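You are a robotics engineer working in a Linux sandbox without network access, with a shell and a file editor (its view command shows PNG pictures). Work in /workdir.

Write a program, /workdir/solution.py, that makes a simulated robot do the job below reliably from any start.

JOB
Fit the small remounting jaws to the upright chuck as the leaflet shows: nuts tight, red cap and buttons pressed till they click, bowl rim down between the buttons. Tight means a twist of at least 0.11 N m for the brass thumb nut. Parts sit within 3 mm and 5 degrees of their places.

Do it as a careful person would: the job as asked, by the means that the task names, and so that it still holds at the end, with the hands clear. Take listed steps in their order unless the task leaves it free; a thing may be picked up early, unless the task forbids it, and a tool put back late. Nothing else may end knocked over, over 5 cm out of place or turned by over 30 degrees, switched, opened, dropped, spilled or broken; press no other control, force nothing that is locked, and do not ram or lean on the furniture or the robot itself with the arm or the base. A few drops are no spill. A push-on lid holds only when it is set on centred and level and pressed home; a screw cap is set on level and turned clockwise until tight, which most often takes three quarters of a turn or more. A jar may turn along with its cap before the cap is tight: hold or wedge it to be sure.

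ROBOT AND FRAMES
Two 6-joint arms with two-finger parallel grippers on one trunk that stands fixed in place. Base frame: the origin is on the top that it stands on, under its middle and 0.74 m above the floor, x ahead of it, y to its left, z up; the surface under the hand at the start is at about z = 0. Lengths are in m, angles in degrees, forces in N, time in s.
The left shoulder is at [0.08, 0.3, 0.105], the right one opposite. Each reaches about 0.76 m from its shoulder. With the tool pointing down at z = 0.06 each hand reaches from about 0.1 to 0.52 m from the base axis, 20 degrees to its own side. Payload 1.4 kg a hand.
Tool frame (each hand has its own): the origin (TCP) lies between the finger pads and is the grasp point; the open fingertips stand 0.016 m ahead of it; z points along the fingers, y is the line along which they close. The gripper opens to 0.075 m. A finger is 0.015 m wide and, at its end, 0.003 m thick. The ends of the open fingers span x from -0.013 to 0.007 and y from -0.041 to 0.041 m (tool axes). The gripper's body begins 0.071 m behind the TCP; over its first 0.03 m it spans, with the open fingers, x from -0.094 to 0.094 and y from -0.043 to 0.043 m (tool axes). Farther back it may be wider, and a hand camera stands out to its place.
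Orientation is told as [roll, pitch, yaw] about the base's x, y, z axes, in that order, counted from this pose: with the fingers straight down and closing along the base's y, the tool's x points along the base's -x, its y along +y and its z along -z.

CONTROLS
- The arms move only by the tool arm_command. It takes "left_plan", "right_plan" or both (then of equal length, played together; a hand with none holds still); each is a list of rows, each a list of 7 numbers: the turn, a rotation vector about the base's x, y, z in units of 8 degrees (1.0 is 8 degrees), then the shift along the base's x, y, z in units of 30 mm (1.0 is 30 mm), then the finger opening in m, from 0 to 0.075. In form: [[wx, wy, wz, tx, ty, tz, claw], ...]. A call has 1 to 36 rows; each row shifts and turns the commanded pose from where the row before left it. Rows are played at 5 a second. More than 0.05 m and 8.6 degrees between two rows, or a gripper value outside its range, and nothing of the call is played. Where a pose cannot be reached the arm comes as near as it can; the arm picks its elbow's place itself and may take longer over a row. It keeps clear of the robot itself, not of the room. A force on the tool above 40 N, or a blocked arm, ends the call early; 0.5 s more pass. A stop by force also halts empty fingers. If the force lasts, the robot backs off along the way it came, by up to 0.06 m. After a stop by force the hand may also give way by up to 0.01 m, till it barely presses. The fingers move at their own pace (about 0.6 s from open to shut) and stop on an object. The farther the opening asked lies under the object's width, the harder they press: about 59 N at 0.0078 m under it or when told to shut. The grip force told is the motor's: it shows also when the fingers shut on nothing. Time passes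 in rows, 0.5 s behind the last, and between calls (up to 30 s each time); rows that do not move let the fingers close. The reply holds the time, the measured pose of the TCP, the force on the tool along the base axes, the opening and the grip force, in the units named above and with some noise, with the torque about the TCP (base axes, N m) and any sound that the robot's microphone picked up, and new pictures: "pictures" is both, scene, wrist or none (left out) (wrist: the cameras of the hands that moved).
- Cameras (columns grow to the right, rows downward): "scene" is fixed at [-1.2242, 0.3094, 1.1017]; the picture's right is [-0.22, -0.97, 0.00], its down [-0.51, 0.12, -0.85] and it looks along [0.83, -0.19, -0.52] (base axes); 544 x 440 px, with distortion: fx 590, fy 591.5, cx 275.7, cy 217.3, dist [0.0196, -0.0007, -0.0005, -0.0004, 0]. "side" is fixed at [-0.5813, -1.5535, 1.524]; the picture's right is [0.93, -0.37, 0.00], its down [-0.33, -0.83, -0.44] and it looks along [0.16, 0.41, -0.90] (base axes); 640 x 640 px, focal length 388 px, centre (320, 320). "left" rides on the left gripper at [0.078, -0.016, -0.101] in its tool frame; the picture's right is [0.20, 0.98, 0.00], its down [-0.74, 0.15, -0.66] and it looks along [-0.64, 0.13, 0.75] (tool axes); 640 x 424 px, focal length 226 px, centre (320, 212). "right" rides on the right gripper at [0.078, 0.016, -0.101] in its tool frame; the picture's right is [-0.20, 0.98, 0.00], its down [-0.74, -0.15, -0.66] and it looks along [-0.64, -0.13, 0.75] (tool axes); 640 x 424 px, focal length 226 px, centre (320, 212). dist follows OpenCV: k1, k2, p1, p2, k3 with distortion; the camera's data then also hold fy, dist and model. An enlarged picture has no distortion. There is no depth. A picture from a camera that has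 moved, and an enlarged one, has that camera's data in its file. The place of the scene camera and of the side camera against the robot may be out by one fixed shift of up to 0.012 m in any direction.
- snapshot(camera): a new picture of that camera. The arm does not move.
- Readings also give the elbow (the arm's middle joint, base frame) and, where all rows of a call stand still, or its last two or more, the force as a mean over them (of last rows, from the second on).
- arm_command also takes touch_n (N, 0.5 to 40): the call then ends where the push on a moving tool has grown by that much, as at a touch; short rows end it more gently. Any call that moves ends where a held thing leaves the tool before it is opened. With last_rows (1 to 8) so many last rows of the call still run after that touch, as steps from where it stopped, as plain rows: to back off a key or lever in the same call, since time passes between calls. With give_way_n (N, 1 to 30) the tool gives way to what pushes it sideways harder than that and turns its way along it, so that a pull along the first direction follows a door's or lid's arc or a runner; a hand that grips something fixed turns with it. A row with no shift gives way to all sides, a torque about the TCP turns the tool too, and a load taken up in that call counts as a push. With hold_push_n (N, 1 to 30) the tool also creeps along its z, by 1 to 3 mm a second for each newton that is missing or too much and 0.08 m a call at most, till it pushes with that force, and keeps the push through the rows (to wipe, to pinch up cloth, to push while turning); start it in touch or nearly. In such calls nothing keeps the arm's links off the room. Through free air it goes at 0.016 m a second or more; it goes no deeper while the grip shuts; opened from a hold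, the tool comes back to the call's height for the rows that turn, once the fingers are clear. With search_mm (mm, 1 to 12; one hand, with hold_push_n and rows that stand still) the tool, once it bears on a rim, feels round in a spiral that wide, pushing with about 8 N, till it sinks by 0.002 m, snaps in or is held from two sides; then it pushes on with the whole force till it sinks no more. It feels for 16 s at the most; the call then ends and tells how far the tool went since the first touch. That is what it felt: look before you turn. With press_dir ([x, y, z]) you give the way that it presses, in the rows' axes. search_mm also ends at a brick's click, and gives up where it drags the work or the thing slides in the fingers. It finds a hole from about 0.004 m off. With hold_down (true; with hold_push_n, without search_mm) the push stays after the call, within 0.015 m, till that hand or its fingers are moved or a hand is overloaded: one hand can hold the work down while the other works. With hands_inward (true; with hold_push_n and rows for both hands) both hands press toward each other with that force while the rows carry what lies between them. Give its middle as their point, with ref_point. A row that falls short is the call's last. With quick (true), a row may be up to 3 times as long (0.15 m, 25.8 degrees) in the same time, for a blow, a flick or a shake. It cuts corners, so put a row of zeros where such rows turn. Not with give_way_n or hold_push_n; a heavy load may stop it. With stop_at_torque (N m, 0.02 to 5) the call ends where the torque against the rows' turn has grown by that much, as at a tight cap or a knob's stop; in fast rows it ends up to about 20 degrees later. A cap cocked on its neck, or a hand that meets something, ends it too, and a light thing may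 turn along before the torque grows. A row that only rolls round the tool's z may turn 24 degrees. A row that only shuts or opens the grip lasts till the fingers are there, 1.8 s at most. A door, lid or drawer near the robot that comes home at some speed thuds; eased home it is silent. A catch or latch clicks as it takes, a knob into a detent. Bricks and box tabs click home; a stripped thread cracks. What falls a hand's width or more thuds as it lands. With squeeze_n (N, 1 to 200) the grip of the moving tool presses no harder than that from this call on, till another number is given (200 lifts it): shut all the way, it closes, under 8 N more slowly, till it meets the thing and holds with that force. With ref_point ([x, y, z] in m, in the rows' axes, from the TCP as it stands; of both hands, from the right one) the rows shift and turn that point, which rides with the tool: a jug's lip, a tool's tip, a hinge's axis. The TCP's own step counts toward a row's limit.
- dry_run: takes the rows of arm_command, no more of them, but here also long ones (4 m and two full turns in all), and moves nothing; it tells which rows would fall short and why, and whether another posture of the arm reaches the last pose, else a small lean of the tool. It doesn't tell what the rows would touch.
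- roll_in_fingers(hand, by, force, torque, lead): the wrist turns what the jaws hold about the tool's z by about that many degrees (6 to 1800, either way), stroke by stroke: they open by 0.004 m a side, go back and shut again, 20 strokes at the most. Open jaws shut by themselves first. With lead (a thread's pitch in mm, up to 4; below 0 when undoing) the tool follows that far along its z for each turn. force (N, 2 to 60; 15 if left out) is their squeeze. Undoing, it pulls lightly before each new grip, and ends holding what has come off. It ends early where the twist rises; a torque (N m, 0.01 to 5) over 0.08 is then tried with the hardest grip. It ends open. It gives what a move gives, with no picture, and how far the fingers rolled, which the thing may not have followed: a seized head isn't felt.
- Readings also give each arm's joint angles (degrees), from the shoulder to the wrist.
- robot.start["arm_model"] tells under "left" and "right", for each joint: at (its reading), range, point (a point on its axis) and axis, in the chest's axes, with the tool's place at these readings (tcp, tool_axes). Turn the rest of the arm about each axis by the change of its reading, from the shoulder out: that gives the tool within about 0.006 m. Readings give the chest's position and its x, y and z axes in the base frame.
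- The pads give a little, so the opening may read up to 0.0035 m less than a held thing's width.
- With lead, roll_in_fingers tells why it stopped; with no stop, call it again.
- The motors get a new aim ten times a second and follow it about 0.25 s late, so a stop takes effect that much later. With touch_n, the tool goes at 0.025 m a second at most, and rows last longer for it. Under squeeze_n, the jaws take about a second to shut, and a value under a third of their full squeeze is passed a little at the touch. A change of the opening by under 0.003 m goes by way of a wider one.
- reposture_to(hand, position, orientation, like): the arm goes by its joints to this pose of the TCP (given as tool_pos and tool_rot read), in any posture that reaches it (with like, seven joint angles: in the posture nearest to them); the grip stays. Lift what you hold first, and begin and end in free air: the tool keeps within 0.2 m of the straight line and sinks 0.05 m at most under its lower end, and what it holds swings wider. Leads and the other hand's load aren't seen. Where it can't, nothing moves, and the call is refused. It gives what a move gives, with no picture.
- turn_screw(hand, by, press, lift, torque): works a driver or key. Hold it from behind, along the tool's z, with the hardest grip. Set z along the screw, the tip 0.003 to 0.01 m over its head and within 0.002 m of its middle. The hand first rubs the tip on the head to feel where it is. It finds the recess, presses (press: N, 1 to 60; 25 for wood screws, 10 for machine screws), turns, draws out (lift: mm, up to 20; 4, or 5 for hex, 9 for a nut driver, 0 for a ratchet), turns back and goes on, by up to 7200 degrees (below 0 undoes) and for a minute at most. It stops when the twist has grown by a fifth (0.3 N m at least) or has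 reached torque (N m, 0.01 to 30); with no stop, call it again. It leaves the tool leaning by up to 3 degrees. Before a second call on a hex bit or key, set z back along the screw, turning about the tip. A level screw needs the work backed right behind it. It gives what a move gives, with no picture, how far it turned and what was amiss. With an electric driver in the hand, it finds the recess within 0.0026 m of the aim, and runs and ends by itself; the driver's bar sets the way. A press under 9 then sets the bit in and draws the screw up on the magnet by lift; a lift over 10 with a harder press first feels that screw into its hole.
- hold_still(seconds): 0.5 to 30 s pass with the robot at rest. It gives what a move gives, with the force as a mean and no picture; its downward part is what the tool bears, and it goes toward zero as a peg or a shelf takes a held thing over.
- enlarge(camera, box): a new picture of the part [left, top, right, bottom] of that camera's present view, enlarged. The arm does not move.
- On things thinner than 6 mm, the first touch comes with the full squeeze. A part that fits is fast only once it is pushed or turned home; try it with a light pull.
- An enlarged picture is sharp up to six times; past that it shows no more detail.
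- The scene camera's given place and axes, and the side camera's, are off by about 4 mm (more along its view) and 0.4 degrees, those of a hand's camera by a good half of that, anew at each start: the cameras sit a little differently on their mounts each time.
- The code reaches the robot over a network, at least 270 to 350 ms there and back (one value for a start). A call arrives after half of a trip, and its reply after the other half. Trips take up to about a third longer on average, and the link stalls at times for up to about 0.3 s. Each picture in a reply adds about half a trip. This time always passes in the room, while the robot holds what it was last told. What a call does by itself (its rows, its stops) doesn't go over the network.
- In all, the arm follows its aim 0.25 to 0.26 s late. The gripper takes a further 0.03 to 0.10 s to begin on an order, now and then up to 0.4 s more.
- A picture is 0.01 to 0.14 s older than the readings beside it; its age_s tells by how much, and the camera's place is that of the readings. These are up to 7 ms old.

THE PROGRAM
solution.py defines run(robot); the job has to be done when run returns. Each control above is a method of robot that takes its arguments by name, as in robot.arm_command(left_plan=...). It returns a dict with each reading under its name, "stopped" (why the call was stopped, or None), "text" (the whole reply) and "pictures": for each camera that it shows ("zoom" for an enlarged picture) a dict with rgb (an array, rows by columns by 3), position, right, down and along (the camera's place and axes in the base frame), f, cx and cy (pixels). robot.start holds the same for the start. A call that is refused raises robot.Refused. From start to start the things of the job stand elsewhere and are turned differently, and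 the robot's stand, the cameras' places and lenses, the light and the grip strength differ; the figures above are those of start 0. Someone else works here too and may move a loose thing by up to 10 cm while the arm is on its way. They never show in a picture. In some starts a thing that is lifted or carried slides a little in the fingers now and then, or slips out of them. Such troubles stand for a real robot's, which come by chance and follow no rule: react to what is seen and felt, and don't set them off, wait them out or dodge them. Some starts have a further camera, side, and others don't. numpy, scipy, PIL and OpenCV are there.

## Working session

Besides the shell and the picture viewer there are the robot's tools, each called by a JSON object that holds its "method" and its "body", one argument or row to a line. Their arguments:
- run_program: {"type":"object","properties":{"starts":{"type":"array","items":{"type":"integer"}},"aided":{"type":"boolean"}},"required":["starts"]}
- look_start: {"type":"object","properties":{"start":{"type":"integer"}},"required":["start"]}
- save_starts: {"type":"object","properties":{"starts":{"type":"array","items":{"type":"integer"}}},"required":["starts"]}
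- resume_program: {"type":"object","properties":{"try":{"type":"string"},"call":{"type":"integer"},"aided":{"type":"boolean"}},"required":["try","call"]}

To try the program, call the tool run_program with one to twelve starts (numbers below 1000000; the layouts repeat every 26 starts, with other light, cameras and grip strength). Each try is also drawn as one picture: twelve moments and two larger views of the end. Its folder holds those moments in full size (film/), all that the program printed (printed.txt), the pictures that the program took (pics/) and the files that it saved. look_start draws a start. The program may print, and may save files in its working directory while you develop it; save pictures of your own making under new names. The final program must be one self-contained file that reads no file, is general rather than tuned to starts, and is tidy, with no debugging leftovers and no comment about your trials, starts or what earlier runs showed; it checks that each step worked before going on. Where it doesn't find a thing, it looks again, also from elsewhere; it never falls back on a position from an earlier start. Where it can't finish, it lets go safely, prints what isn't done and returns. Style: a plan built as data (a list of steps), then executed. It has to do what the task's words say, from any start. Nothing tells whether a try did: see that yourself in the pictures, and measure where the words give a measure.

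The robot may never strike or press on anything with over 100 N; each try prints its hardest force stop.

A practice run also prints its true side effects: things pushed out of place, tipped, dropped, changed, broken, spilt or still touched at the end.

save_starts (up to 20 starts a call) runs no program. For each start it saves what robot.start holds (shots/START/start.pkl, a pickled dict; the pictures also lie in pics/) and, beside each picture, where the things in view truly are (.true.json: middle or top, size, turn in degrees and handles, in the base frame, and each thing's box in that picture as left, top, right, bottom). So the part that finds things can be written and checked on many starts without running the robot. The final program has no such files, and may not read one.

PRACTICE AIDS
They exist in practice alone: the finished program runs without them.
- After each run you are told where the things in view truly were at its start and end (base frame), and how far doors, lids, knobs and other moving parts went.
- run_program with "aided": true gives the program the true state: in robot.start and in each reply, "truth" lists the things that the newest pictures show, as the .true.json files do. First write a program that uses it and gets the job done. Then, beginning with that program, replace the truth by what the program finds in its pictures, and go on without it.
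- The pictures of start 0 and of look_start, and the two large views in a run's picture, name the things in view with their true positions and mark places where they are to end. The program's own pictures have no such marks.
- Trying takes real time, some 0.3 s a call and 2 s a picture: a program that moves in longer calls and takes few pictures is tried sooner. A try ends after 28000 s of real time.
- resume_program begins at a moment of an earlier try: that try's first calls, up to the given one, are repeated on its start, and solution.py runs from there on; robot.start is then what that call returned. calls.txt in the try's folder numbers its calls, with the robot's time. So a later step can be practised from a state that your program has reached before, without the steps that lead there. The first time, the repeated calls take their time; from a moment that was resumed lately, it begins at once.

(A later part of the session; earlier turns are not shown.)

```bash
cd /workdir; cat src/e_world.py src/f_routes.py
```

```text
# ---------------------------------------------------------------- what stands where

STOCK = {BOARD: 1, QUARTER: 4, BOWL: 1, CHUCK: 1, CAP: 1, NUT: 4, BUTTON: 8}
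SMALL = (CAP, NUT, BUTTON)
TURNS = {BOARD: np.arange(0, 180, 10) * DEG, QUARTER: np.arange(0, 360, 12) * DEG}
SIGHT = sizes(0.12, 0.12)
REACH = 0.68


class World:
    def __init__(self, robot):
        self.errors = Errors()
        self.hands = []
        self.hands += [Hand(robot, name, self.errors, self.hands) for name in HANDS]
        self.things = []
        self.fitted = []
        self.holes = []
        self.last_seen = {}
        self.failures = []
        self.table = Grid(10 * MM)
        low, high = (extreme([hand.read[:2, 3] for hand in self.hands], axis=0) for extreme in (np.min, np.max))
        x, y, _ = np.moveaxis(self.table.points(), -1, 0)
        self.table.values[(x < high[0] + 0.03) & (y > low[1] - 0.08) & (y < high[1] + 0.08)] = 1

    def all_of(self, shape):
        return [thing for thing in self.things if thing.shape is shape]

    def on_chuck(self, shape):
        return [part for part in self.fitted if part.shape is shape]

    @property
    def chuck(self):
        return self.all_of(CHUCK)[0]

    def missing(self, shape):
        known = self.things + self.fitted + [hand.held for hand in self.hands if hand.held]
        return STOCK[shape] - sum(thing.shape is shape for thing in known)

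    @staticmethod
    def on(board, thing):
        local = carry(inv(board.pose), thing.centre)
        return thing is not board and local[2] > BOARD_TOP and all(abs(local[:2]) < board.shape.points.max(0)[:2])

    def with_parts(self, thing):
        """The thing, and for the chuck all that is fitted to it."""
        return [thing] + [part.within(thing.pose) for part in self.fitted if thing.shape is CHUCK]

    def everything(self, but=None):
        return [piece for thing in self.things if thing is not but for piece in self.with_parts(thing)]

    def around(self, hand, thing):
        """All that may hide the thing from this hand's camera."""
        eye = hand.camera[:3, 3]
        between = np.linspace(eye, thing.centre, 8)
        size = np.ptp(thing.shape.points[:, 1]) / 2 + 0.04 * (thing.shape is CHUCK) + 0.02
        return hand.body() + [other for other in self.everything(but=thing)
                              if apart(between, other.centre).min() < size + np.ptp(other.shape.points[:, 1]) / 2]

    def relief(self, but=None, plus=()):
        bases = [Thing(CHUCK_BASE, shift(*chuck.pose[:2, 3])) for chuck in self.all_of(CHUCK)]
        return Grid(2 * MM).pile(self.everything(but) + bases + list(plus))

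    def unknown(self):
        """How deep each cell lies in the area where no table has been seen, and where a wall may stand."""
        free = (self.table.values > 0) | (Grid(self.table.cell).pile(self.everything()).values > 0)
        free |= ndimage.binary_closing(free, iterations=4)
        depth = Grid(self.table.cell)
        depth.values = ndimage.distance_transform_edt(~free) * depth.cell
        return depth

    def add(self, thing, doubt):
        self.things.append(thing)
        self.errors.add(thing, doubt)

    def remove(self, thing):
        self.last_seen[thing.shape] = thing.centre
        self.things.remove(thing)
        self.errors.remove(thing)

    def look(self, hand, thing, stray=0.0, least=0.5, fewest=20):
        """Fits the thing in the hand's picture, which corrects the places of both. It may have strayed that far."""
        hand.see()
        errors, camera, pivot = self.errors, hand.camera, shift(*thing.centre)
        pieces, others, entries = self.with_parts(thing), self.around(hand, thing), errors.entries(thing)
        turns = thing.shape in TURNS or thing.shape is CHUCK or lean(thing.pose) > 20 * DEG
        errors.loosen(entries, np.array([0, 0, stray / 0.1 * turns, stray, stray, 0]))
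        effect = np.zeros((6, len(errors.state)))
        effect[:, hand.entries] = -lever(thing.centre - hand.tool[:3, 3]) @ hand.effect(hand.read)
        effect[:, entries] = np.eye(6)

        def expected():
            return effect @ errors.spread @ effect.T + np.diag(SIGHT ** 2)

        prior, found = expected(), NO_FIT
        doubt = np.sqrt(np.diag(prior))
        if doubt[3:5].max() < 1.5 * MM:
            found = fit(hand.pictures, camera, pieces, others, pivot, prior, FINE_REACHES)
        if found.quality < least + 0.1:
            count = min(int(doubt[2] / DEG), 18 if thing.shape is CHUCK else 6) * turns
            extent = np.clip(3 * doubt[3:5].max(), 10 * MM, 20 * MM if thing.shape in SMALL else 36 * MM)
            start = scan(hand.pictures[0], camera, pieces, others, pivot, extent, max(2 * MM, extent / 14),
                         np.arange(-count, count + 1) * 2.5 * DEG)
            surprise = np.maximum(norm(start[3:]) / 2 - doubt[3:5].max(), 0) * np.array([0, 0, 0, 1, 1, 1])
            wide = prior + np.diag(surprise ** 2)
            second = fit(hand.pictures, camera, pieces, others, pivot, wide, (5, 4) + FINE_REACHES, start)
            if second.quality > max(found.quality + 0.05, least):
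                errors.loosen(hand.entries[-6:], surprise)
                prior, found = expected(), second
        if found.quality < least or found.count < fewest:
            return False
        errors.learn(effect, prior, found)
        for known in self.things:
            entries, pivot = errors.entries(known), shift(*known.centre)
            known.pose = pivot @ twist(errors.state[entries]) @ inv(pivot) @ known.pose
            errors.state[entries] = 0
        return True

    def measure(self, hand, part, doubt):
        """Fits one part of those on the chuck by itself, after a look at the whole chuck."""
        frame = self.chuck.pose
        thing = part.within(frame)
        others = hand.body() + [other.within(frame) for other in self.fitted if other is not part]
        pivot = thing.pose @ shift(*part.shape.middle)
        found = fit(hand.pictures, hand.camera, [thing], others, pivot, np.diag(doubt ** 2), FINE_REACHES)
        if found.quality > 0.5 and found.count >= 15:
            part.pose = inv(frame) @ pivot @ twist(found.change) @ inv(pivot) @ thing.pose
        return found.quality > 0.5 and found.count >= 15

    def in_view(self, hand, thing):
        camera = hand.camera
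        ahead = thing.centre - camera[:3, 3]
        return (0.03 < ahead @ camera[:3, 2] and norm(ahead) < 0.42
                and hand.pictures[0].inside(hand.pictures[0].project(camera, thing.centre), 10))

    def take_bearings(self, hand):
        """Fits the large things that show in the hand's picture."""
        hand.see()
        for thing in [t for t in self.things if t.shape not in SMALL and self.in_view(hand, t)]:
            self.look(hand, thing, least=0.6)

    def doubles(self, thing):
        """Whether a like thing is already known at this one's place."""
        size = max(0.45 * np.ptp(thing.shape.points[:, 1]), 12 * MM)
        return any(other is not thing and other.shape is thing.shape and apart(other.centre, thing.centre) < size
                   for other in self.everything())

    def find(self, hand, shape):
        """Seeks in the hand's picture the things of this shape that are missing."""
        picture = hand.pictures[0]
        alike = likeness(picture.tints() - hand.green, shape.tint)
        floor = Grid(3 * MM if shape in SMALL else 6 * MM)
        floor.pile(self.all_of(BOARD) if shape in SMALL else [])
        places = (floor.points() + floor.values[..., None] * [0, 0, 1]).reshape(-1, 3)
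        places = places[(apart(places, hand.camera[:3, 3]) < 0.35)
                        & np.any([apart(places, h.foot) < REACH for h in self.hands], axis=0)]
        if shape in (BUTTON, CAP):
            places = places[places[:, 2] > 0]
        rest = shift(-shape.middle[0], 0, CHUCK_TOP * (shape is CHUCK))
        similar = [thing for thing in self.everything() if norm(thing.shape.tint - shape.tint) < 0.3]
        blind = picture.cover(hand.camera, hand.body() + similar)
        seen_from, misses = hand.camera, 0
        for pose in blots(picture, seen_from, alike, blind, Thing(shape, rest), places, TURNS.get(shape, np.zeros(1))):
            correction = hand.camera @ inv(seen_from)
            x, y, _ = carry(correction, pose[:3, 3])
            thing = Thing(shape, level(x, y, pose[2, 3], heading(correction @ pose)) @ rest)
            if self.doubles(thing):
                continue
            self.add(thing, sizes([0.15, 0.15, 0.01], 0.3))
            whole = len(thing.edges(hand.camera[:3, 3]).points)
            seen = self.look(hand, thing, 0.1, 0.55, whole * (0.65 if shape is BOARD else 0.45))
            if not seen or self.doubles(thing):
                self.errors.remove(self.things.pop())
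                misses += 1
            if misses == 4 or self.missing(shape) == 0:
                break

    def take_stock(self, hand):
        """Learns what it can from the hand's picture: missing things, and where there is bare table."""
        hand.see()
        picture = hand.pictures[0]
        if hand.green is None:
            hand.green = table_tint(picture, picture.cover(hand.camera, hand.body()[:2]))
        if hand.green is None:
            return
        self.take_bearings(hand)
        for shape in STOCK:
            if self.missing(shape) > 0 and (shape not in SMALL or self.all_of(BOARD)):
                self.find(hand, shape)
        camera, points = hand.camera, self.table.points()
        pixels = picture.project(camera, points)
        shown = picture.inside(pixels) & (norm(points - camera[:3, 3], axis=-1) < 0.5)
        shown &= (points - camera[:3, 3]) @ camera[:3, 2] > 0.03
        tints = picture.sample(pixels, picture.tints()) - hand.green
        self.table.values[shown & (norm(tints[..., :2], axis=-1) < 0.09)] = 1
# ---------------------------------------------------------------- which hand takes what, and how

def grips(low, tilts=(-15, -5, 5, 12, 20, 27, 34, 41)):
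    """Tool poses round a part's axis, leaning by these angles, with the fingertips at this height in mm."""
    on_axis = np.array([-2, 0, 5])
    poses = [turn(1, -tilt * DEG) @ DOWN @ shift(*(-on_axis * MM)) for tilt in tilts]
    return np.array([raised(T, low * MM - carry(T, np.array(FINGER_TIP) * MM)[:, 2].min()) for T in poses])


# width: between the pads; entry: how high over its seat a part first touches;
# lead: the point that has to meet its mate; push: the presses in N that seat it.
Handling = namedtuple("Handling", "width grips spins entry lead push clicks")
ALL_ROUND = np.array([turn(2, a * DEG) for a in range(0, 360, 15)])
ACROSS_QUARTER = np.vstack([turn(2, a * DEG) @ shift(63 * MM) @ turn(2, side * DEG) @ grips(2)
                            for a in (0, -22, 22, -32, 32) for side in (90, -90)])
HANDLING = {
    CAP: Handling(13 * MM, grips(7), ALL_ROUND, 8 * MM, (0, 0, -8 * MM), (9, 14, 20, 27), True),
    QUARTER: Handling(59 * MM, ACROSS_QUARTER, np.eye(4)[None], STUD_HEIGHT, (STUD_RADIUS, 0, 0), (), False),
    NUT: Handling(21 * MM, grips(5), ALL_ROUND, STUD_HEIGHT - PLY, (0, 0, 0), (), False),
    BUTTON: Handling(16.5 * MM, grips(4), ALL_ROUND, 10 * MM, (0, 0, -10 * MM), (9, 14, 20, 27), True),
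    BOWL: Handling(43 * MM, grips(56), ALL_ROUND, 16 * MM, (0, 0, 0), (), False),
}
GRIP_ROOM, RELEASE_ROOM = 16 * MM, 9 * MM
FIRST_TURN, STROKE_STEP = ALL_ROUND[:-7:-1], 7.5 * DEG
NEVER = 200.0

# The robot keeps its hands out of these rods (two ends and a radius in mm) round its mast and each arm's foot.
MAST = [((0, 0, 0), (0, 0, 8), 62), ((-7, 0, 30), (-146, 0, 500), 31)]
FOOT = [((0, -73, 21), (0, 73, 21), 48), ((0, 0, 0), (0, 0, 300), 52)]


def depth_in(rods, points):
    """How deep in mm the deepest of the points lies in the rods."""
    depths = []
    for start, end, radius in rods:
        along, offsets = np.subtract(end, start), points / MM - start
        nearest = np.clip(offsets @ along / (along @ along), 0, 1)[..., None] * along
        depths.append(radius - norm(offsets - nearest, axis=-1).min(-1))
    return np.max(depths, axis=0)


class Place:
    """Where a part is to go: a pose on a thing, or on a part that is fitted to it."""

    def __init__(self, pose, thing=None, part=None):
        self.within, self.thing, self.part = pose, thing, part

    @property
    def pose(self):
        frames = [owner.pose for owner in (self.thing, self.part) if owner]
        return np.linalg.multi_dot([np.eye(4)] + frames + [self.within])


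Route = namedtuple("Route", "hand thing grip place")


class Planner:
    """Weighs tool poses by reach, by room for the gripper and by how well the camera sees."""

    def __init__(self, world, relief=None):
        self.world, self.relief, self.unknown = world, relief or world.relief(), world.unknown()
        self.fringe = Grid(self.relief.cell)
        self.fringe.values = ndimage.grey_dilation(self.relief.values, size=9)

    def costs(self, hand, poses, opening, rise, push=0, wary=0.3):
        q = hand.rough_angles(poses)
        room = np.minimum(joint_room(q), joint_room(hand.rough_angles(raised(poses, rise)))) / DEG
        cost, within = np.full(room.shape, NEVER), room > 1
        poses, q, room = poses[within], q[within], room[within]
        outline = hand_points(opening)
        points = carry(poses, outline)
        upper = points[:, outline[:, 2] < -20 * MM]
        sunk = (self.relief.at(points) - points[..., 2]).max(-1, initial=0) / MM
        grazing = np.minimum((self.fringe.at(upper) - upper[..., 2] + 3 * MM).max(-1, initial=0) / MM, 25)
        elbow = SHOULDER_OUT + UPPER_ARM * np.sin(q[:, 1]) - 0.05
        elbow = hand.foot + ring(elbow, 0, q[:, 0])
        astray = np.maximum(self.unknown.at(points).max(-1, initial=0), self.unknown.at(elbow)) / MM
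        crowded = [depth_in(FOOT, points - arm.foot * [1, 1, 0]) for arm in self.world.hands] + [depth_in(MAST, points)]
        crowded = np.maximum(np.max(crowded, axis=0) + 22, 0)
        failed = sum(np.exp(-(((q - angles) / (12 * DEG)) ** 2).sum(1))
                     for who, angles in self.world.failures if who is hand)
        tilt = np.arctan2(-poses[:, 2, 0], -poses[:, 2, 2]) / DEG
        overhang = -0.24 * np.sin(q[:, 1:4].sum(1)) - 0.044 * np.cos(q[:, 5])
        short = np.maximum(q[:, 3] + push * overhang / JOINT_STIFFNESS[3] - JOINT_HIGH[3], 0) / DEG
        stretched = np.maximum(-30 - q[:, 2] / DEG, 0)
        cost[within] = (np.maximum(7 - room, 0) + 25 * sunk + grazing + wary * astray + ((tilt - 8) / 14) ** 2 + short
                        + 15 * failed + (q[:, 5] / (80 * DEG)) ** 2 + (crowded / 6) ** 2 + (stretched / 10) ** 2)
        return np.minimum(cost, NEVER)

    def taking(self, hand, thing):
        """The cost of each spin and grip for taking the thing."""
        how = HANDLING[thing.shape]
        return self.costs(hand, thing.pose @ how.spins[:, None] @ how.grips, min(how.width + GRIP_ROOM, WIDE_OPEN), 12 * MM)

    def putting(self, hand, shape, place, held=None):
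        """The cost of each spin and grip for putting a part in its place."""
        how = HANDLING[shape]
        poses = place.pose @ how.spins[:, None] @ (how.grips if held is None else inv(held.pose)[None])
        costs = self.costs(hand, poses, how.width + RELEASE_ROOM, how.entry + 7 * MM, 12 * how.clicks)
        return np.max([np.roll(costs, k, axis=0) for k in range(len(FIRST_TURN) * (shape is NUT) + 1)], axis=0)

    def table(self, shape, things, places):
        """The cost for each thing, place, hand and grip."""
        hands = self.world.hands
        takes = np.array([[self.taking(hand, thing).min(0) for hand in hands] for thing in things])
        puts = np.array([[self.putting(hand, shape, place).min(0) for hand in hands] for place in places])
        off_centre = (shape is QUARTER) * (HANDLING[shape].grips[:, 1, 3] / 0.022) ** 4
        return np.minimum(takes[:, None] + puts + off_centre, NEVER)

    def route_of(self, thing, place, costs):
        index, grip = np.unravel_index(costs.argmin(), costs.shape)
        hand, how = self.world.hands[index], HANDLING[thing.shape]
        return Route(hand, thing, how.spins[self.taking(hand, thing)[:, grip].argmin()] @ how.grips[grip], place)

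    def outlook(self, thing, seat, things, seats):
        """What the other parts would cost once this one is in this seat."""
        things, seats = [t for t in things if t is not thing], [s for s in seats if s is not seat]
        if not things or not seats:
            return 0.0
        later = Planner(self.world, self.world.relief(but=thing, plus=[Thing(thing.shape, seat.pose)]))
        best = later.table(thing.shape, things, seats).min((2, 3))
        return best[linear_sum_assignment(best)].sum()

    def route(self, shape, seats):
        """The move to a seat that leaves the other parts easiest, or else a move to a stopover."""
        things = self.world.all_of(shape)
        costs = self.table(shape, things, seats)
        best = costs.min((2, 3))
        pairs = np.ndindex(best.shape) if shape is QUARTER else zip(*linear_sum_assignment(best))
        totals = {(i, j): best[i, j] + self.outlook(things[i], seats[j], things, seats)
                  + 30 * apart(things[i].centre, self.world.chuck.centre) for i, j in pairs if best[i, j] < NEVER}
        if totals:
            i, j = min(totals, key=totals.get)
            return self.route_of(things[i], seats[j], costs[i, j])
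        stops = self.stopovers(shape)
        if stops:
            onward = self.table(shape, [Thing(shape, stop.pose) for stop in stops], seats).min((1, 2, 3))
            costs = self.table(shape, things, stops) + onward[:, None, None]
            i, j = np.unravel_index(costs.argmin(), costs.shape)[:2]
            if costs.min() < NEVER:
                return self.route_of(things[i], stops[j], costs[i, j])
        raise Trouble(f"no hand can bring a {shape.name} to its place")

    def place_for(self, hand, seats):
        """The best seat for what the hand holds, or else the best stopover."""
        shape = hand.held.shape
        for places in (seats, self.stopovers(shape)):
            costs = [self.putting(hand, shape, place, hand.held).min() for place in places]
            if min(costs, default=NEVER) < NEVER:
                return places[np.argmin(costs)]
        raise Trouble(f"there is no place for a {shape.name} as it is held")

    def stopovers(self, shape):
        """Places where a part can be put down to be taken anew: the holes in the board, or bare table."""
        world = self.world
        if HANDLING[shape].clicks:
            return [hole for kind, hole in world.holes if kind is shape and hole.thing in world.things
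                    and all(apart(thing.centre, hole.pose[:3, 3]) > 10 * MM for thing in world.all_of(shape))]
        taken = Grid(self.unknown.cell)
        points = taken.points()
        bare = (self.relief.at(points) == 0) & (self.unknown.values == 0)
        bare &= np.all([apart(points, hand.foot) > 0.1 for hand in world.hands], axis=0) & (points[..., 0] > 0.08)
        room = ndimage.distance_transform_edt(bare) * taken.cell
        spots = points[::4, ::4][room[::4, ::4] > np.ptp(shape.points[:, 1]) / 2 + 15 * MM]
        spots = spots[np.argsort(np.max([apart(spots, hand.foot) for hand in world.hands], axis=0))[:8]]
        return [Place(level(*spot, yaw) @ shift(-shape.middle[0])) for spot in spots
                for yaw in (np.arange(0, 360, 45) * DEG if shape is QUARTER else [0])]

    def stroke(self, pose):
        """The hand, the grip and the run of spins that turn a nut at this pose farthest clockwise."""
        spins = np.array([turn(2, -a) for a in np.arange(0, 4 * np.pi, STROKE_STEP)])
        how, options = HANDLING[NUT], []
        for hand in self.world.hands:
            costs = self.costs(hand, pose @ spins[:, None] @ how.grips, how.width + GRIP_ROOM, 4 * MM)
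            for grip, column in zip(how.grips, costs.T):
                runs, count = ndimage.label(column < 20)
                for run in (runs == i + 1 for i in range(count)):
                    options.append((1 / (1 + column[run].mean() / 6) * run.sum(), hand, spins[run] @ grip))
        if not options:
            raise Trouble("no hand can turn a nut")
        return max(options, key=lambda option: option[0])[1:]

    def view(self, point, side):
        """A hand and a pose from which its camera sees the point, from the given side if it can."""
        looks = np.array([turn(1, -tilt * DEG) @ DOWN @ shift(-5 * MM, 0, -0.15) for tilt in (0, 15, 30, 45)])
        poses = shift(*point) @ ALL_ROUND[:, None] @ looks
        costs = np.array([self.costs(hand, poses, WIDE_OPEN, 0, wary=2) + 4 * abs(hand.rough_angles(poses)[..., 5] - side)
                          for hand in self.world.hands])
        index, spin, look = np.unravel_index(costs.argmin(), costs.shape)
        return (self.world.hands[index], poses[spin, look]) if costs.min() < 20 else (None, None)
```

```bash
cd /workdir; cat src/g_skills.py src/h_plan.py
```

```text
# ---------------------------------------------------------------- what the hands do

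SURVEY = {"left": [[-25, 12, -17, -16, 0, 9], [3, -9, -5, -15, -5, 91], [-14, -14, 5, -11, -4, 110],
                   [-46, -14, 6, -12, -3, 42]],
          "right": [[-6, -7, -3, -9, 3, -61], [37, -22, 3, -11, 7, -87], [43, -17, 16, -8, 0, 8],
                    [-13, -19, 17, -8, 1, -23]]}
SPOTS = box((150, 330, 500), np.arange(-700, 701, 200), [0])
PARKED = np.array([0, -10, -45, -50, 0, 0]) * DEG
PECKS = np.array([[0, 0], [0, 0], [1, 0], [-1, 0], [0, 1], [0, -1], [2, 0], [-2, 0]]) * 0.9 * MM
THREAD_START, PITCH = 6 * MM, 1 * MM
NUT_SQUEEZE, NUT_OPEN, SNUG, TIGHT = 50, 40 * MM, 0.12, 0.17
PATIENCE = 30


class Fitter:
    def __init__(self, robot):
        self.world = World(robot)
        self.refusal = robot.Refused
        self.goal = None

    # -- getting about

    def lifted(self, hand, pose, floor):
        """The pose raised till hand and load are above the floor, leaning outward as far as the arm then needs."""
        points = hand_points(hand.claw)
        if hand.held:
            points = np.vstack([points, carry(hand.held.pose, hand.held.shape.points)])
        outward = np.cross(unit((pose[:3, 3] - hand.foot) * [1, 1, 0]), [0, 0, 1])
        options = [moved(pose, np.r_[outward * pitch * DEG, 0, 0, 0]) for pitch in range(0, 48, 3)]
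        options = np.array([raised(T, max(floor - carry(T, points)[:, 2].min(), 0)) for T in options])
        return options[np.minimum(joint_room(hand.rough_angles(options)), DEG).argmax()]

    def way(self, hand, pose):
        """Aims that lead up, over everything on the table and down to the pose."""
        floor = max(self.world.relief().values.max(), CHUCK_TOP + STUD_HEIGHT) + 22 * MM
        start, end = (self.lifted(hand, T, floor) for T in (hand.tool, pose))
        middle = tool_pose(hand.foot, hand.rough_angles(np.array([start, end])).mean(0))
        middle[:3, 3] = (start[:3, 3] + end[:3, 3]) / 2
        if apart(middle[:3, 3], hand.foot) < 0.2:
            middle[:2, 3] = hand.foot[:2] + 0.2 * unit(middle[:2, 3] - hand.foot[:2])
        start, middle, end, pose = map(hand.reading_at, (start, self.lifted(hand, middle, floor), end, pose))
        return (hand.line(hand.aim, start, 25 * MM) + [start] + hand.swing(start, middle) + hand.swing(middle, end)
                + [end] + hand.line(end, pose, 25 * MM))

    def park(self, hand):
        if abs(hand.q - PARKED).max() > 10 * DEG:
            hand.play(self.way(hand, tool_pose(hand.foot, PARKED)))

    def clear_for(self, hand):
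        for other in self.world.hands:
            if other is not hand:
                self.park(other)

    def visit(self, hand, pose):
        """Goes to the pose and takes stock from there."""
        self.clear_for(hand)
        aims = self.way(hand, pose)
        hand.play(aims + aims[-1:] * 2, pictures="wrist")
        self.world.take_stock(hand)

    def hover(self, hand, pose, height):
        """Comes to rest over the pose, if the way down to it is open too, and takes a picture."""
        self.goal = hand, hand.angles_at(pose)
        self.clear_for(hand)
        aims = self.way(hand, self.lifted(hand, raised(pose, height), 0))
        inward = unit((hand.foot - pose[:3, 3]) * [1, 1, 0]) * 4 * MM
        hand.rehearse(aims, hand.reading_at(shift(*inward) @ pose))
        hand.settle(aims, pictures="wrist")

    def rise(self, hand, height, **options):
        hand.steer(hand.straight(self.lifted(hand, raised(hand.tool, height), 0)), **options)

    def approach(self, hand, pose):
        """Brings the open fingers from near by to the pose."""
        for allowance in (1, 1, 1.2, 1.5, 2, 2.5):
            if norm(gap(hand.tool, pose) / sizes(3, [2.5, 2.5, 1.2])) < allowance:
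                return
            hand.steer(hand.straight(pose))
        raise Trouble(f"the {hand.name} hand doesn't get to its place")

    # -- finding things

    def survey(self):
        for hand in self.world.hands:
            hand.set_camera()
            self.world.take_stock(hand)
        for hand, pose in self.lookouts():
            self.visit(hand, pose)
        for shape in STOCK:
            self.search(shape)

    def lookouts(self):
        return [(hand, tool_pose(hand.foot, np.array(angles) * DEG))
                for hand in self.world.hands for angles in SURVEY[hand.name]]

    def search(self, shape):
        """Looks round till no part of this shape is missing: where one was last known, then all over."""
        world = self.world
        if shape in SMALL:
            self.search(BOARD)
        spots = [world.last_seen[shape]] if shape in world.last_seen else []
        spots += [board.centre for board in world.all_of(BOARD) if shape in SMALL]
        near = (Planner(world).view(spot, side * DEG) for spot in spots for side in (0, 80, -80))
        middle = np.mean(spots or [thing.centre for thing in world.things] or [SPOTS.mean(0)], axis=0)
        far = (Planner(world).view(spot, 0) for spot in sorted(SPOTS, key=lambda spot: apart(spot, middle)))
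        views = itertools.chain(near, far, self.lookouts())
        while world.missing(shape) > 0:
            hand, pose = next(views, (None, NEVER))
            if pose is NEVER:
                raise GiveUp(f"a {shape.name} is nowhere to be seen")
            if hand and not hand.held:
                hand.claw = WIDE_OPEN
                self.visit(hand, pose)

    def sight(self, hand, thing, stray):
        """Fits a loose thing and what stands round it. What is not where it was is forgotten."""
        world = self.world
        hand.see(carry(thing.pose, thing.shape.points))
        boards = [board for board in world.all_of(BOARD) if world.on(board, thing)]
        lost = [board for board in boards if not world.look(hand, board, stray / 2)]
        if not world.look(hand, thing, stray):
            for gone in {thing, *lost, *(t for board in lost for t in world.things if world.on(board, t))}:
                world.remove(gone)
            world.take_stock(hand)
            raise Trouble(f"a {thing.shape.name} is not where it was")
        near = [t for t in world.things if t.shape in SMALL and t is not thing and world.in_view(hand, t)]
        for other in sorted(near, key=lambda t: apart(t.centre, thing.centre))[:4 * bool(boards)]:
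            world.look(hand, other, 0.1 * MM, least=0.65)

    # -- taking and putting

    def pick(self, hand, thing, grip):
        world, how = self.world, HANDLING[thing.shape]
        planned = thing.pose
        hand.claw = min(how.width + GRIP_ROOM, WIDE_OPEN)
        self.hover(hand, thing.pose @ grip, 30 * MM)
        self.sight(hand, thing, 2 * MM)
        if norm(gap(planned @ grip, thing.pose @ grip) / sizes(8, 20)) > 1:
            raise Trouble(f"a {thing.shape.name} has been moved")
        self.approach(hand, thing.pose @ grip)
        hand.grip(0, squeeze_n=200, pictures="wrist")
        if abs(hand.opening - how.width) > 4 * MM:
            raise Trouble(f"the fingers missed a {thing.shape.name}")
        hand.see(carry(thing.pose, thing.shape.points))
        seen = world.look(hand, thing, 1 * MM, fewest=10)
        hand.held_first = inv(hand.tool) @ thing.pose
        if not seen:
            hand.held_first = shift(y=-carry(hand.held_first, grip[:3, 3])[1]) @ hand.held_first
        hand.held = Thing(thing.shape, hand.held_first)
        world.holes += [(thing.shape, Place(inv(board.pose) @ thing.pose, board))
                        for board in world.all_of(BOARD) if how.clicks and world.on(board, thing)]
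        world.remove(thing)
        self.rise(hand, 18 * MM)

    def take_aim(self, hand, place):
        """Fits the held part and what it is to go on, in one picture."""
        world, shape = self.world, hand.held.shape
        near = shape.middle + box((-22, 22), (-22, 22), (-10, 10))
        hand.see(np.vstack([carry(hand.tool @ hand.held.pose, shape.points), carry(shift(*place.pose[:3, 3]), near)]))
        if not hand.check_hold():
            raise Trouble(f"a {shape.name} has left the fingers")
        if place.thing and not world.look(hand, place.thing, least=0.4):
            raise Trouble(f"the {place.thing.shape.name} doesn't show as it should")
        if place.part:
            world.measure(hand, place.part, sizes([0.1, 0.1, 0.2], [0.2, 0.2, 0.1]))

    def line_up(self, hand, place, spin, offset):
        """Turns the wrist till the shoulder alone would bring the part onto its mate. Gives the shoulder's turn."""
        how = HANDLING[hand.held.shape]
        for tries_left in range(4, -1, -1):
            self.take_aim(hand, place)
            seat, part = place.pose @ spin, hand.tool @ hand.held.pose
            lead, mouth = carry(part, how.lead), carry(raised(seat, how.entry), how.lead)
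            J = lever(lead - hand.tool[:3, 3]) @ jacobian(hand.foot, hand.q)
            shoulder = (mouth[2] - lead[2]) / J[5, 1]
            aside = carry(turn(2, hand.q[0]), [*offset, 0])
            miss = np.r_[gap(seat, part)[2], (lead + J[3:, 1] * shoulder - mouth - aside)[:2]]
            used = slice(0 if len(how.spins) == 1 else 1, 3)
            if not tries_left or norm((miss / [0.7 * DEG, 0.45 * MM, 0.45 * MM])[used]) < 1:
                return np.eye(6)[1] * (shoulder - 3 * MM / J[5, 1])
            turns = np.linalg.solve(J[2:5][used, 3:6 - used.start], miss[used])
            hand.steer([hand.q - np.r_[0, 0, 0, turns, 0][:6]], pictures="wrist")

    def put(self, hand, place):
        """Brings the held part into its place, makes sure that it is in, and lets go."""
        shape, how = hand.held.shape, HANDLING[hand.held.shape]
        spin = how.spins[Planner(self.world).putting(hand, shape, place, hand.held).argmin()]
        fitting = place.thing is self.world.chuck
        rest = THREAD_START * (shape is NUT and fitting)

        def over(height, turned=np.eye(4)):
            return raised(place.pose @ spin @ turned, height) @ inv(hand.held.pose)

        def height():
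            return carry(inv(place.pose @ spin) @ hand.tool @ hand.held.pose, how.lead)[2] - how.lead[2] - rest

        def pull(pose):
            hand.press(pose, -5)
            if height() > 3 * MM:
                raise Trouble(f"a {shape.name} doesn't hold in its place")

        self.hover(hand, over(0), how.entry + 18 * MM)
        self.take_aim(hand, place)
        hand.clicked = False
        for offset in PECKS:
            hand.steer(hand.straight(over(how.entry + 5 * MM)), pictures="wrist")
            dip = self.line_up(hand, place, spin, offset)
            hand.drive([hand.q + dip * share for share in (0.4, 0.7, 1)])
            hand.press(over(rest), 3)
            if 3.5 * MM < height() < how.entry - 2 * MM:
                hand.press(over(rest), 7)
            if height() < 3.5 * MM:
                break
            hand.relax()
        else:
            raise Trouble(f"a {shape.name} doesn't go into its place")
        if how.clicks and fitting:
            for force in how.push:
                if not hand.clicked:
                    hand.press(over(0), force)
            if not hand.clicked:
                pull(over(0))
        if rest:
            hand.follow([over(rest, turned) for turned in FIRST_TURN], 3)
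            pull(over(rest, FIRST_TURN[-1]))
        hand.relax()
        hand.held = None
        hand.grip(min(how.width + RELEASE_ROOM, WIDE_OPEN))
        self.rise(hand, 30 * MM, pictures="wrist")

    def confirm(self, hand, part):
        """Tells whether the part shows where it was fitted."""
        world, seat = self.world, part.pose
        hand.see(carry(world.chuck.pose @ seat, part.shape.points))
        world.look(hand, world.chuck, least=0.4)
        if not world.measure(hand, part, sizes(3, 1)):
            return False
        return norm(part.centre - carry(seat, part.shape.middle)) < 3 * MM and lean(part.pose) < 7 * DEG

    def tighten(self, nut):
        """Spins the nut down stroke by stroke, then turns it slowly till it holds against the full twist."""
        world = self.world
        seat = Place(level(*nut.pose[:2, 3], PLY), world.chuck)
        hand, stroke = Planner(world).stroke(seat.pose)
        hand.claw, snug = NUT_OPEN, False
        self.hover(hand, seat.pose @ stroke[0], 25 * MM)
        hand.see(carry(seat.pose, NUT.points))
        if not world.look(hand, world.chuck, least=0.35):
            raise Trouble("the chuck doesn't show as it should")
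        for _ in range(int(1.5 * THREAD_START / PITCH * 2 * np.pi / STROKE_STEP / len(stroke)) + 4):
            poses = raised(seat.pose @ stroke, nut.pose[2, 3] - PLY)
            self.approach(hand, poses[0])
            hand.grip(0, squeeze_n=NUT_SQUEEZE)
            if abs(hand.opening - HANDLING[NUT].width) > 3 * MM:
                raise Trouble("the fingers missed a nut")
            if snug:
                reply = hand.follow(poses[1:6], 1, stop_at_torque=TIGHT)
            else:
                reply = hand.follow(poses[:0:-3][::-1], 1, stop_at_torque=SNUG, quick=True)
            resisted = "torque" in (reply["stopped"] or "")
            reached = np.argmin([norm(gap(pose, hand.tool)[:3]) for pose in poses])
            nut.pose = shift(*nut.pose[:2, 3], max(nut.pose[2, 3] - PITCH * reached * STROKE_STEP / (2 * np.pi), PLY))
            if reply["stopped"]:
                hand.relax()
            hand.grip(NUT_OPEN)
            if snug and resisted:
                break
            snug = resisted
            hand.follow(poses[:max(reached, 1):3][::-1], 0, quick=True)
        else:
            raise Trouble("a nut doesn't get tight")
        self.rise(hand, 30 * MM, pictures="wrist")
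        nut.pose = seat.within
        for quarter in world.on_chuck(QUARTER):
            if apart(quarter.centre, nut.centre) < 25 * MM:
                quarter.pose = turn(2, heading(quarter.pose))
        if not self.confirm(hand, nut):
            raise Trouble("a nut isn't down on its quarter")

    # -- the steps of the job

    def persist(self, attempt, *arguments):
        """Repeats the attempt till it runs without trouble."""
        for tries_left in range(PATIENCE, -1, -1):
            try:
                return attempt(*arguments)
            except (Trouble, self.refusal) as trouble:
                if not tries_left:
                    raise GiveUp(trouble)
                print("Trying again:", trouble)
                self.recover()

    def recover(self):
        """Marks the posture that failed, and brings what is known of the fingers up to date."""
        self.world.failures += [self.goal] * bool(self.goal)
        self.goal = None
        for hand in self.world.hands:
            with contextlib.suppress(Trouble):
                hand.relax()
            if hand.held and hand.opening < HANDLING[hand.held.shape].width - 5 * MM:
                self.world.last_seen[hand.held.shape] = hand.tool[:3, 3] * [1, 1, 0]
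                hand.held = None
            if not hand.held and hand.claw == 0:
                with contextlib.suppress(Trouble):
                    hand.grip(min(hand.opening + GRIP_ROOM, WIDE_OPEN))

    def find_all(self):
        self.persist(self.survey)

    def move_one(self, shape, seats):
        """Takes a part to one of the seats, or to a stopover. Gives the seat that was filled."""
        world = self.world
        hand = next((hand for hand in world.hands if hand.held), None)
        if hand:
            place = Planner(world).place_for(hand, seats)
        else:
            self.search(shape)
            hand, thing, grip, place = Planner(world).route(shape, seats)
            self.pick(hand, thing, grip)
        self.put(hand, place)
        if place not in seats:
            world.add(Thing(shape, place.pose), sizes([0.2, 0.2, 1], [1.5, 1.5, 0.3]))
            return None
        part = Thing(shape, raised(inv(world.chuck.pose) @ place.pose, THREAD_START * (shape is NUT)))
        world.fitted.append(part)
        if not self.confirm(hand, part) and shape not in SMALL:
            world.fitted.remove(part)
            world.add(part.within(world.chuck.pose), sizes(2, 3))
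            raise Trouble(f"a {shape.name} doesn't sit in its place")
        return place

    def fit_parts(self, shape, seats):
        seats = seats(self.world)
        for _ in range(3 * len(seats) + 3):
            filled = self.persist(self.move_one, shape, seats)
            seats = [seat for seat in seats if seat is not filled]
            if not seats:
                return
        raise GiveUp(f"a {shape.name} can't be brought to its place")

    def tighten_nuts(self):
        for nut in self.world.on_chuck(NUT):
            self.persist(self.tighten, nut)

    def stand_clear(self):
        """Puts down what a hand still holds, and takes both hands away."""
        for hand in self.world.hands:
            if hand.held:
                self.put(hand, Planner(self.world).place_for(hand, []))
            self.park(hand)


# ---------------------------------------------------------------- the job

def on_chuck(poses):
    return lambda world: [Place(pose, world.chuck) for pose in poses]


def on_quarters(poses):
    return lambda world: [Place(pose, world.chuck, quarter) for quarter in world.on_chuck(QUARTER) for pose in poses]


JAWS = [turn(2, a * DEG) for a in (0, 90, 180, 270)]
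STUDS = [jaw @ shift(STUD_RADIUS, 0, PLY) for jaw in JAWS]
OUTERMOST_HOLES = [turn(2, side * BUTTON_ANGLE) @ shift(BUTTON_RADIUS, 0, PLY) for side in (1, -1)]

Step = namedtuple("Step", "words action arguments")
PLAN = [
    Step("find the chuck and all the parts", Fitter.find_all, ()),
    Step("press the red cap into the bore", Fitter.fit_parts, (CAP, on_chuck([shift(z=-BORE_DEPTH)]))),
    Step("set the four quarters on their studs and pins", Fitter.fit_parts, (QUARTER, on_chuck(JAWS))),
    Step("start the four thumb nuts on the studs", Fitter.fit_parts, (NUT, on_chuck(STUDS))),
    Step("screw the nuts tight", Fitter.tighten_nuts, ()),
    Step("press the eight buttons into the outermost holes", Fitter.fit_parts, (BUTTON, on_quarters(OUTERMOST_HOLES))),
    Step("set the bowl rim down between the buttons", Fitter.fit_parts, (BOWL, on_chuck([shift(z=PLY)]))),
]


def run(robot):
    fitter = Fitter(robot)
    for index, step in enumerate(PLAN):
        try:
            step.action(fitter, *step.arguments)
        except GiveUp as reason:
            print(f"Gave up: {reason}. Not done:", "; ".join(left.words for left in PLAN[index:]))
            break
    else:
        print("All steps are done.")
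    try:
        fitter.persist(fitter.stand_clear)
    except GiveUp as reason:
        print(f"The hands aren't clear: {reason}")
```

```bash
cd /workdir; cat x/dev.py; cat x/e7.py; cat x/e5.py; cat ed.py; cat t13.py; cat t8.py
```

```text
# ======== development wrapper (never part of the final program)
import re as _re, pickle as _pk, time as _tm, sys as _sys, os as _os, functools as _ft
from PIL import Image as _Im
np.set_printoptions(precision=2,suppress=True,linewidth=200)
U=np.r_[[DEG]*3,[MM]*3]
class D: t=0;calls=0;robot=None;fit=None;n=0;t0=_tm.time();fitter=None;f=open('log.txt','w');reply=None;verbose=True;pics=0
def L(*a):
    print('%6.1f #%d'%(D.t,D.calls),*a,file=D.f,flush=True)
class Rob:
    def __init__(s,r): s.r=r;s.start=r.start;s.Refused=r.Refused
    def __getattr__(s,n):
        f=getattr(s.r,n)
        def g(**k):
            D.calls+=1;r=f(**k);D.t=r.get('t',D.t);D.pics+=len(r.get('pictures',{}))
            if 't' in r: D.reply=r
            ex=[l for l in r['text'].split('\n') if l.strip() and not _re.match(r'(t|chest \w+|(left|right)_(tool_pos|tool_rot|force|moment|opening|finger_force|joint angles|elbow|mean force)):|.* joints allow|head pan|stops so far',l)]
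            if ex and n not in('enlarge','snapshot') and not (n=='dry_run' and 'would fall' not in r['text']): L('   <<',ex)
            return r
        return g
_SH={id(v):k for k,v in list(globals().items()) if isinstance(v,Shape)}
def dump(name,obj):
    def enc(o,seen):
        if id(o) in seen: return ('ref',id(o))
        if isinstance(o,Shape): return ('shape',_SH[id(o)])
        if isinstance(o,Rob): return ('robot',)
        if isinstance(o,type): return ('raw',Exception)
        if isinstance(o,list): return ('list',[enc(v,seen) for v in o])
        if isinstance(o,tuple): return ('tuple',[enc(v,seen) for v in o])
        if isinstance(o,dict): return ('dict',[(enc(k,seen),enc(v,seen)) for k,v in o.items()])
        if type(o).__name__ in globals() and hasattr(o,'__dict__'):
            seen[id(o)]=o;d=dict(o.__dict__)
            if isinstance(o,Picture): d['rgb']=d['rgb'].astype(np.float16)
            return ('obj',type(o).__name__,id(o),[(k,enc(v,seen)) for k,v in d.items()])
        return ('raw',o)
    _pk.dump(enc(obj,{}),open(name,'wb'))
def load(name,robot=None):
    import __main__
    if not hasattr(__main__,'Refused'): __main__.Refused=Exception
    seen={}
    def dec(e):
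        k=e[0]
        if k=='ref': return seen[e[1]]
        if k=='shape': return globals()[e[1]]
        if k=='robot': return robot
        if k=='list': return [dec(v) for v in e[1]]
        if k=='tuple': return tuple(dec(v) for v in e[1])
        if k=='dict': return {dec(a):dec(b) for a,b in e[1]}
        if k=='obj':
            o=seen[e[2]]=object.__new__(globals()[e[1]])
            for a,v in e[3]: o.__dict__[a]=dec(v)
            if e[1]=='Picture': o.rgb=o.rgb.astype(np.float32)
            return o
        return e[1]
    return dec(_pk.load(open(name,'rb')))
def shot(h,tag):
    w=D.fitter.world
    if not h.pictures: return
    ims=[]
    for p in (h.pictures[0],h.pictures[-1]):
        im=np.clip(p.rgb,0,255).astype(np.uint8).copy()
        th=[t for t in w.everything() if norm(t.centre-h.tool[:3,3])<.25]+h.body()[3:]
        if th:
            e,_=visible_edges(h.camera,th,h.body()[:3])
            for u in p.project(h.camera,e.points):
                if p.inside(u): im[int(round(u[1])):int(round(u[1]))+1+(p.f>300),int(round(u[0])):int(round(u[0]))+1+(p.f>300)]=(255,0,255)
        ims.append(cv2.resize(im,(640,424)) if im.shape[:2]!=(424,640) else im)
    _Im.fromarray(np.hstack(ims)).save('m%04d_%s.jpg'%(D.calls,tag),quality=90)
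_fit0=fit
def fit(*a,**k):
    D.fit=f=_fit0(*a,**k);return f
def F(): return 'q%.2f n%d'%(D.fit.quality,D.fit.count),D.fit.change/U
def hook(cls,name):
    def deco(f):
        old=getattr(cls,name)
        setattr(cls,name,lambda *a,**k:f(old,*a,**k))
    return deco
@hook(World,'look')
def _(old,w,h,t,*a,**k):
    r=old(w,h,t,*a,**k)
    if len(a)<3 and (t.shape not in SMALL or k.get('least')!=.65): L('  look',h.name[0],t.shape.name,r,*F())
    elif len(a)==3 and r: L('  found',t.shape.name,(t.centre/MM).round(),*F())
    return r
@hook(World,'measure')
def _(old,w,h,p,*a,**k):
    r=old(w,h,p,*a,**k);L('  measure',p.shape.name,r,*F())
    return r
@hook(Hand,'check_hold')
def _(old,h):
    r=old(h);L('  hold',r,*F(),'op',h.opening);return r
@hook(Hand,'press')
def _(old,h,q,f,**k):
    r=old(h,q,f,**k);L('  press',f,'F',r.get(h.name+'_mean force'),'off',gap(D.place.pose,h.tool@h.held.pose)[[0,1,3,4,5]]/U[[0,1,3,4,5]] if h.held else h.tool[:3,3]/MM);return r
@hook(Hand,'follow')
def _(old,h,poses,f,**k):
    r=old(h,poses,f,**k)
    if f: L('  follow',len(poses),f,'off',gap(poses[-1],h.tool)[2:]/U[2:],'M',r[h.name+'_moment'][2],'op',h.opening,'sq',h.squeeze)
    return r
@hook(Fitter,'tighten')
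def _(old,s,n):
    h,st=Planner(s.world).stroke(s.world.chuck.pose@level(*n.pose[:2,3],PLY));L('TIGHTEN',h.name,len(st)*7.5,'tilt %.0f'%(np.arctan2(-st[0,2,0],-st[0,2,2])/DEG));old(s,n)
@hook(Fitter,'confirm')
def _(old,s,h,p):
    r=old(s,h,p);L('  confirm',p.shape.name,r,(p.pose[:3,3]/MM).round(1),'lean %.1f'%(lean(p.pose)/DEG));shot(h,'put' if r else 'putfail')
    if not r: dump('confirm%04d.pkl'%D.calls,s)
    return r
@hook(Fitter,'take_aim')
def _(old,s,h,pl):
    D.place=pl
    try: old(s,h,pl)
    except Trouble: shot(h,'aimfail');dump('aim%04d.pkl'%D.calls,s);raise
    how=HANDLING[h.held.shape];P=h.tool@h.held.pose
    L('  aim tip',(carry(P,how.lead)-carry(pl.pose,how.lead))/MM,'lean %.1f'%(lean(P)/DEG))
@hook(Fitter,'line_up')
def _(old,s,h,*a):
    r=old(s,h,*a);shot(h,'lined');
    if 0: dump('lined%04d.pkl'%D.calls,s)
    return r
@hook(Fitter,'pick')
def _(old,s,h,t,g):
    T=t.pose@g;L('PICK',h.name,t.shape.name,(t.centre/MM).round(),'tilt %.0f'%(np.arctan2(-T[2,0],-T[2,2])/DEG),'q',(h.angles_at(T)/DEG).round(),'real %.0f'%(_tm.time()-D.t0))
    try: old(s,h,t,g)
    except Trouble: shot(h,'pickfail');dump('pick%04d.pkl'%D.calls,s);raise
    L('  held',gap(inv(g),h.held.pose)/U,'op',h.opening)
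@hook(Fitter,'put')
def _(old,s,h,pl):
    L('PUT',h.name,(pl.pose[:3,3]/MM).round());D.place=pl;r=old(s,h,pl);L('  put ->',h.clicked);return r
@hook(Fitter,'recover')
def _(old,s):
    L('TROUBLE',_sys.exc_info()[1]);dump('trouble%04d.pkl'%D.calls,s);return old(s)
@hook(Fitter,'fit_parts')
def _(old,s,shape,seats):
    L('STEP',shape.name);dump('step_%s_%d.pkl'%(shape.name,D.calls),s);return old(s,shape,seats)
@hook(Fitter,'tighten_nuts')
def _(old,s):
    L('STEP tighten');dump('step_tighten_%d.pkl'%D.calls,s);return old(s)
PLAN=[Step(p.words,getattr(Fitter,p.action.__name__),p.arguments) for p in PLAN]
@hook(Fitter,'__init__')
def _(old,s,r):
    old(s,r);D.fitter=s
_run=run
def run(robot):
    try: _run(Rob(robot))
    except Exception:
        import traceback;L(traceback.format_exc());print('CRASH',_sys.exc_info()[1])
    finally: L('END real %.0f s, pictures %d'%(_tm.time()-D.t0,D.pics))
@hook(Fitter,'approach')
def _(old,s,h,pose):
    D.goal=pose
    try: return old(s,h,pose)
    finally: D.goal=None
D.goal=None
@hook(Hand,'steer')
def _(old,h,path,**k):
    try: return old(h,path,**k)
    finally:
        if D.goal is not None: L('  steer miss',gap(D.goal,h.tool)/U,'dq',(h.q-path[-1])/DEG,'lead',(joint_angles(h.foot,h.aim)-h.q)/DEG,'F',D.reply.get(h.name+'_force'))
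def resume(robot,fn):
    R=Rob(robot);f=D.fitter=load('/workdir/runs/'+fn,R);f.refusal=robot.Refused;D.t=robot.start['t']
    for h in f.world.hands: h.both=f.world.hands
    return f
def run(robot):
    R=Rob(robot);f=Fitter(R);w=f.world
    rng=np.random.default_rng(int(abs(robot.start['right_tool_pos'][2])*1e5))
    try:
        f.find_all()
        def drop(shape,seats):
            hand,thing,grip,place=Planner(w).route(shape,seats)
            f.pick(hand,thing,grip)
            how=HANDLING[shape];spin=how.spins[Planner(w).putting(hand,shape,place,hand.held).argmin()]
            aims=f.way(hand,f.lifted(hand,raised(place.pose@spin@inv(hand.held.pose),how.entry+18*MM),0))
            k=int(rng.integers(1,len(aims)));rows=hand.rows(aims[:k+4])
            for r in rows[k:]: r[6]=how.width+.008
            hand.claw=how.width+.008;hand.held=None;hand.aim=aims[:k+4][-1]
            r=hand.take_in(R.arm_command(**{hand.name+'_plan':rows[:36]}))
            if r['stopped']: hand.halted(r)
            L('DROP',shape.name,k,len(aims),(aims[max(k-1,0)][:3,3]/MM).round())
            hand.claw=WIDE_OPEN
        PLAN[2].action(f,*PLAN[2].arguments)
        for shape,n,seats in ((CAP,1,on_chuck([shift(z=-BORE_DEPTH)])),(NUT,4,on_chuck(STUDS)),(BUTTON,8,on_quarters(OUTERMOST_HOLES))):
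            for i in range(n):
                try: drop(shape,seats(w))
                except Trouble as t: L('TROUBLE',t);f.recover()
        dump('dropped_%d.pkl'%D.calls,f)
        views=f.lookouts()+[Planner(w).view(p,s*DEG) for p in (w.chuck.centre,w.all_of(BOARD)[0].centre,(w.chuck.centre+w.all_of(BOARD)[0].centre)/2) for s in (-60,60)]
        for hand,pose in views:
            if hand is None: continue
            f.clear_for(hand);aims=f.way(hand,pose);hand.play(aims+aims[-1:]*2,pictures='wrist');w.take_bearings(hand)
            dump('view%04d_%s.pkl'%(D.calls,hand.name),f);shot(hand,'view')
        for hand in w.hands: f.park(hand)
    except Exception:
        import traceback;L(traceback.format_exc());print('CRASH')
def run(robot):
    try:
        import glob
        key={0.1903:'16'}
        t=robot.start['t']
        fn=[f for f in ('028_start22/step_quarter_43.pkl','028_start16/step_quarter_40.pkl') if True][0 if abs(t-102.6)<1 else 1]
        f=resume(robot,fn);w=f.world
        hand,thing,grip,place=Planner(w).route(QUARTER,on_chuck(JAWS)(w))
        f.pick(hand,thing,grip)
    except Exception:
        import traceback;L(traceback.format_exc()[-300:]);hand.see();shot(hand,'end')
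    L('END real %.0f s, pictures %d'%(_tm.time()-D.t0,D.pics))
def sub(fn,a,b):
    fn=fn if '/' in fn else __import__('glob').glob('/workdir/src/%s_*.py'%fn)[0]
    s=open(fn).read();assert s.count(a)==1,(fn,a,s.count(a));open(fn,'w').write(s.replace(a,b))
def between(fn,a,b,new):
    fn=fn if '/' in fn else __import__('glob').glob('/workdir/src/%s_*.py'%fn)[0]
    s=open(fn).read();assert s.count(a)==1,(fn,a,s.count(a));i=s.index(a);j=s.index(b,i) if b else len(s);open(fn,'w').write(s[:i]+new+s[j:])
from devv import *
exec(open('x/dev.py').read().split('_fit0=fit')[0].replace("open('log.txt','w')","sys.stdout"))
exec(open('t2.py').read().split('def seats')[1].split('for s in map')[0].join(['def seats','']))
import devv
for s in sys.argv[1:]:
    f=load(glob.glob(f'runs/{s}/step_cap*.pkl')[0]);w=f.world
    t0=time.time();print(s,w.chuck.pose[:2,3].round(2),end=' ')
    for shape in (CAP,QUARTER,NUT,BUTTON,BOWL):
        S=seats(w,shape);print(' '+shape.name[:3],end=':')
        while S:
            P=Planner(w)
            try: r=P.route(shape,S)
            except Trouble as t: print('FAIL',len(S),end=' ');break
            held=Thing(shape,inv(r.grip));T=r.thing.pose@r.grip
            tilt=np.arctan2(-T[2,0],-T[2,2])/DEG
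            c1=P.costs(r.hand,T[None],min(HANDLING[shape].width+.016,.075),.012)[0];c2=P.putting(r.hand,shape,r.place,held).min()
            print('%s%d%s(%d,%d)'%(r.hand.name[0].upper(),round(tilt),'o%d'%(r.grip[1,3]/MM) if shape is QUARTER else '',c1,c2),end='')
            w.holes+=[(shape,Place(inv(b.pose)@r.thing.pose,b)) for b in w.all_of(BOARD) if HANDLING[shape].clicks and w.on(b,r.thing)]
            w.remove(r.thing)
            if r.place in S: S.remove(r.place);w.fitted.append(Thing(shape,r.place.within))
            else: w.add(Thing(shape,r.place.pose),sizes(1,1));print('*',end='')
            if shape is NUT and r.place.thing: h,st=P.stroke(r.place.pose);print('[%s%d/%d]'%(h.name[0],round(np.arctan2(-st[0,2,0],-st[0,2,2])/DEG),len(st)*7.5),end='')
            print(end=' ')
    print('%.0fs'%(time.time()-t0))
from devv import *
exec(open('x/dev.py').read().split('_fit0=fit')[0].replace("open('log.txt','w')","sys.stdout"))
for fn in sorted(glob.glob('runs/024_start*/confirm*.pkl')):
    f=load(fn);w=f.world;h=[h for h in w.hands if len(h.pictures)>1][0]
    c=w.chuck;P=w.with_parts(c)
    r=fit(h.pictures,h.camera,P,h.body(),c.pose,np.diag(sizes(.3,1)**2),FINE_REACHES)
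    print(fn[5:],'%.2f'%r.quality,r.shares,end=' ')
    p=min(w.on_chuck(NUT),key=lambda p:apart(p.within(c.pose).centre,h.tool[:3,3]));t=p.within(c.pose)
    r=fit(h.pictures,h.camera,[t],h.body(),t.pose,np.diag(sizes(3,1)**2),FINE_REACHES);print('nut %.2f'%r.quality,r.change/U)
```

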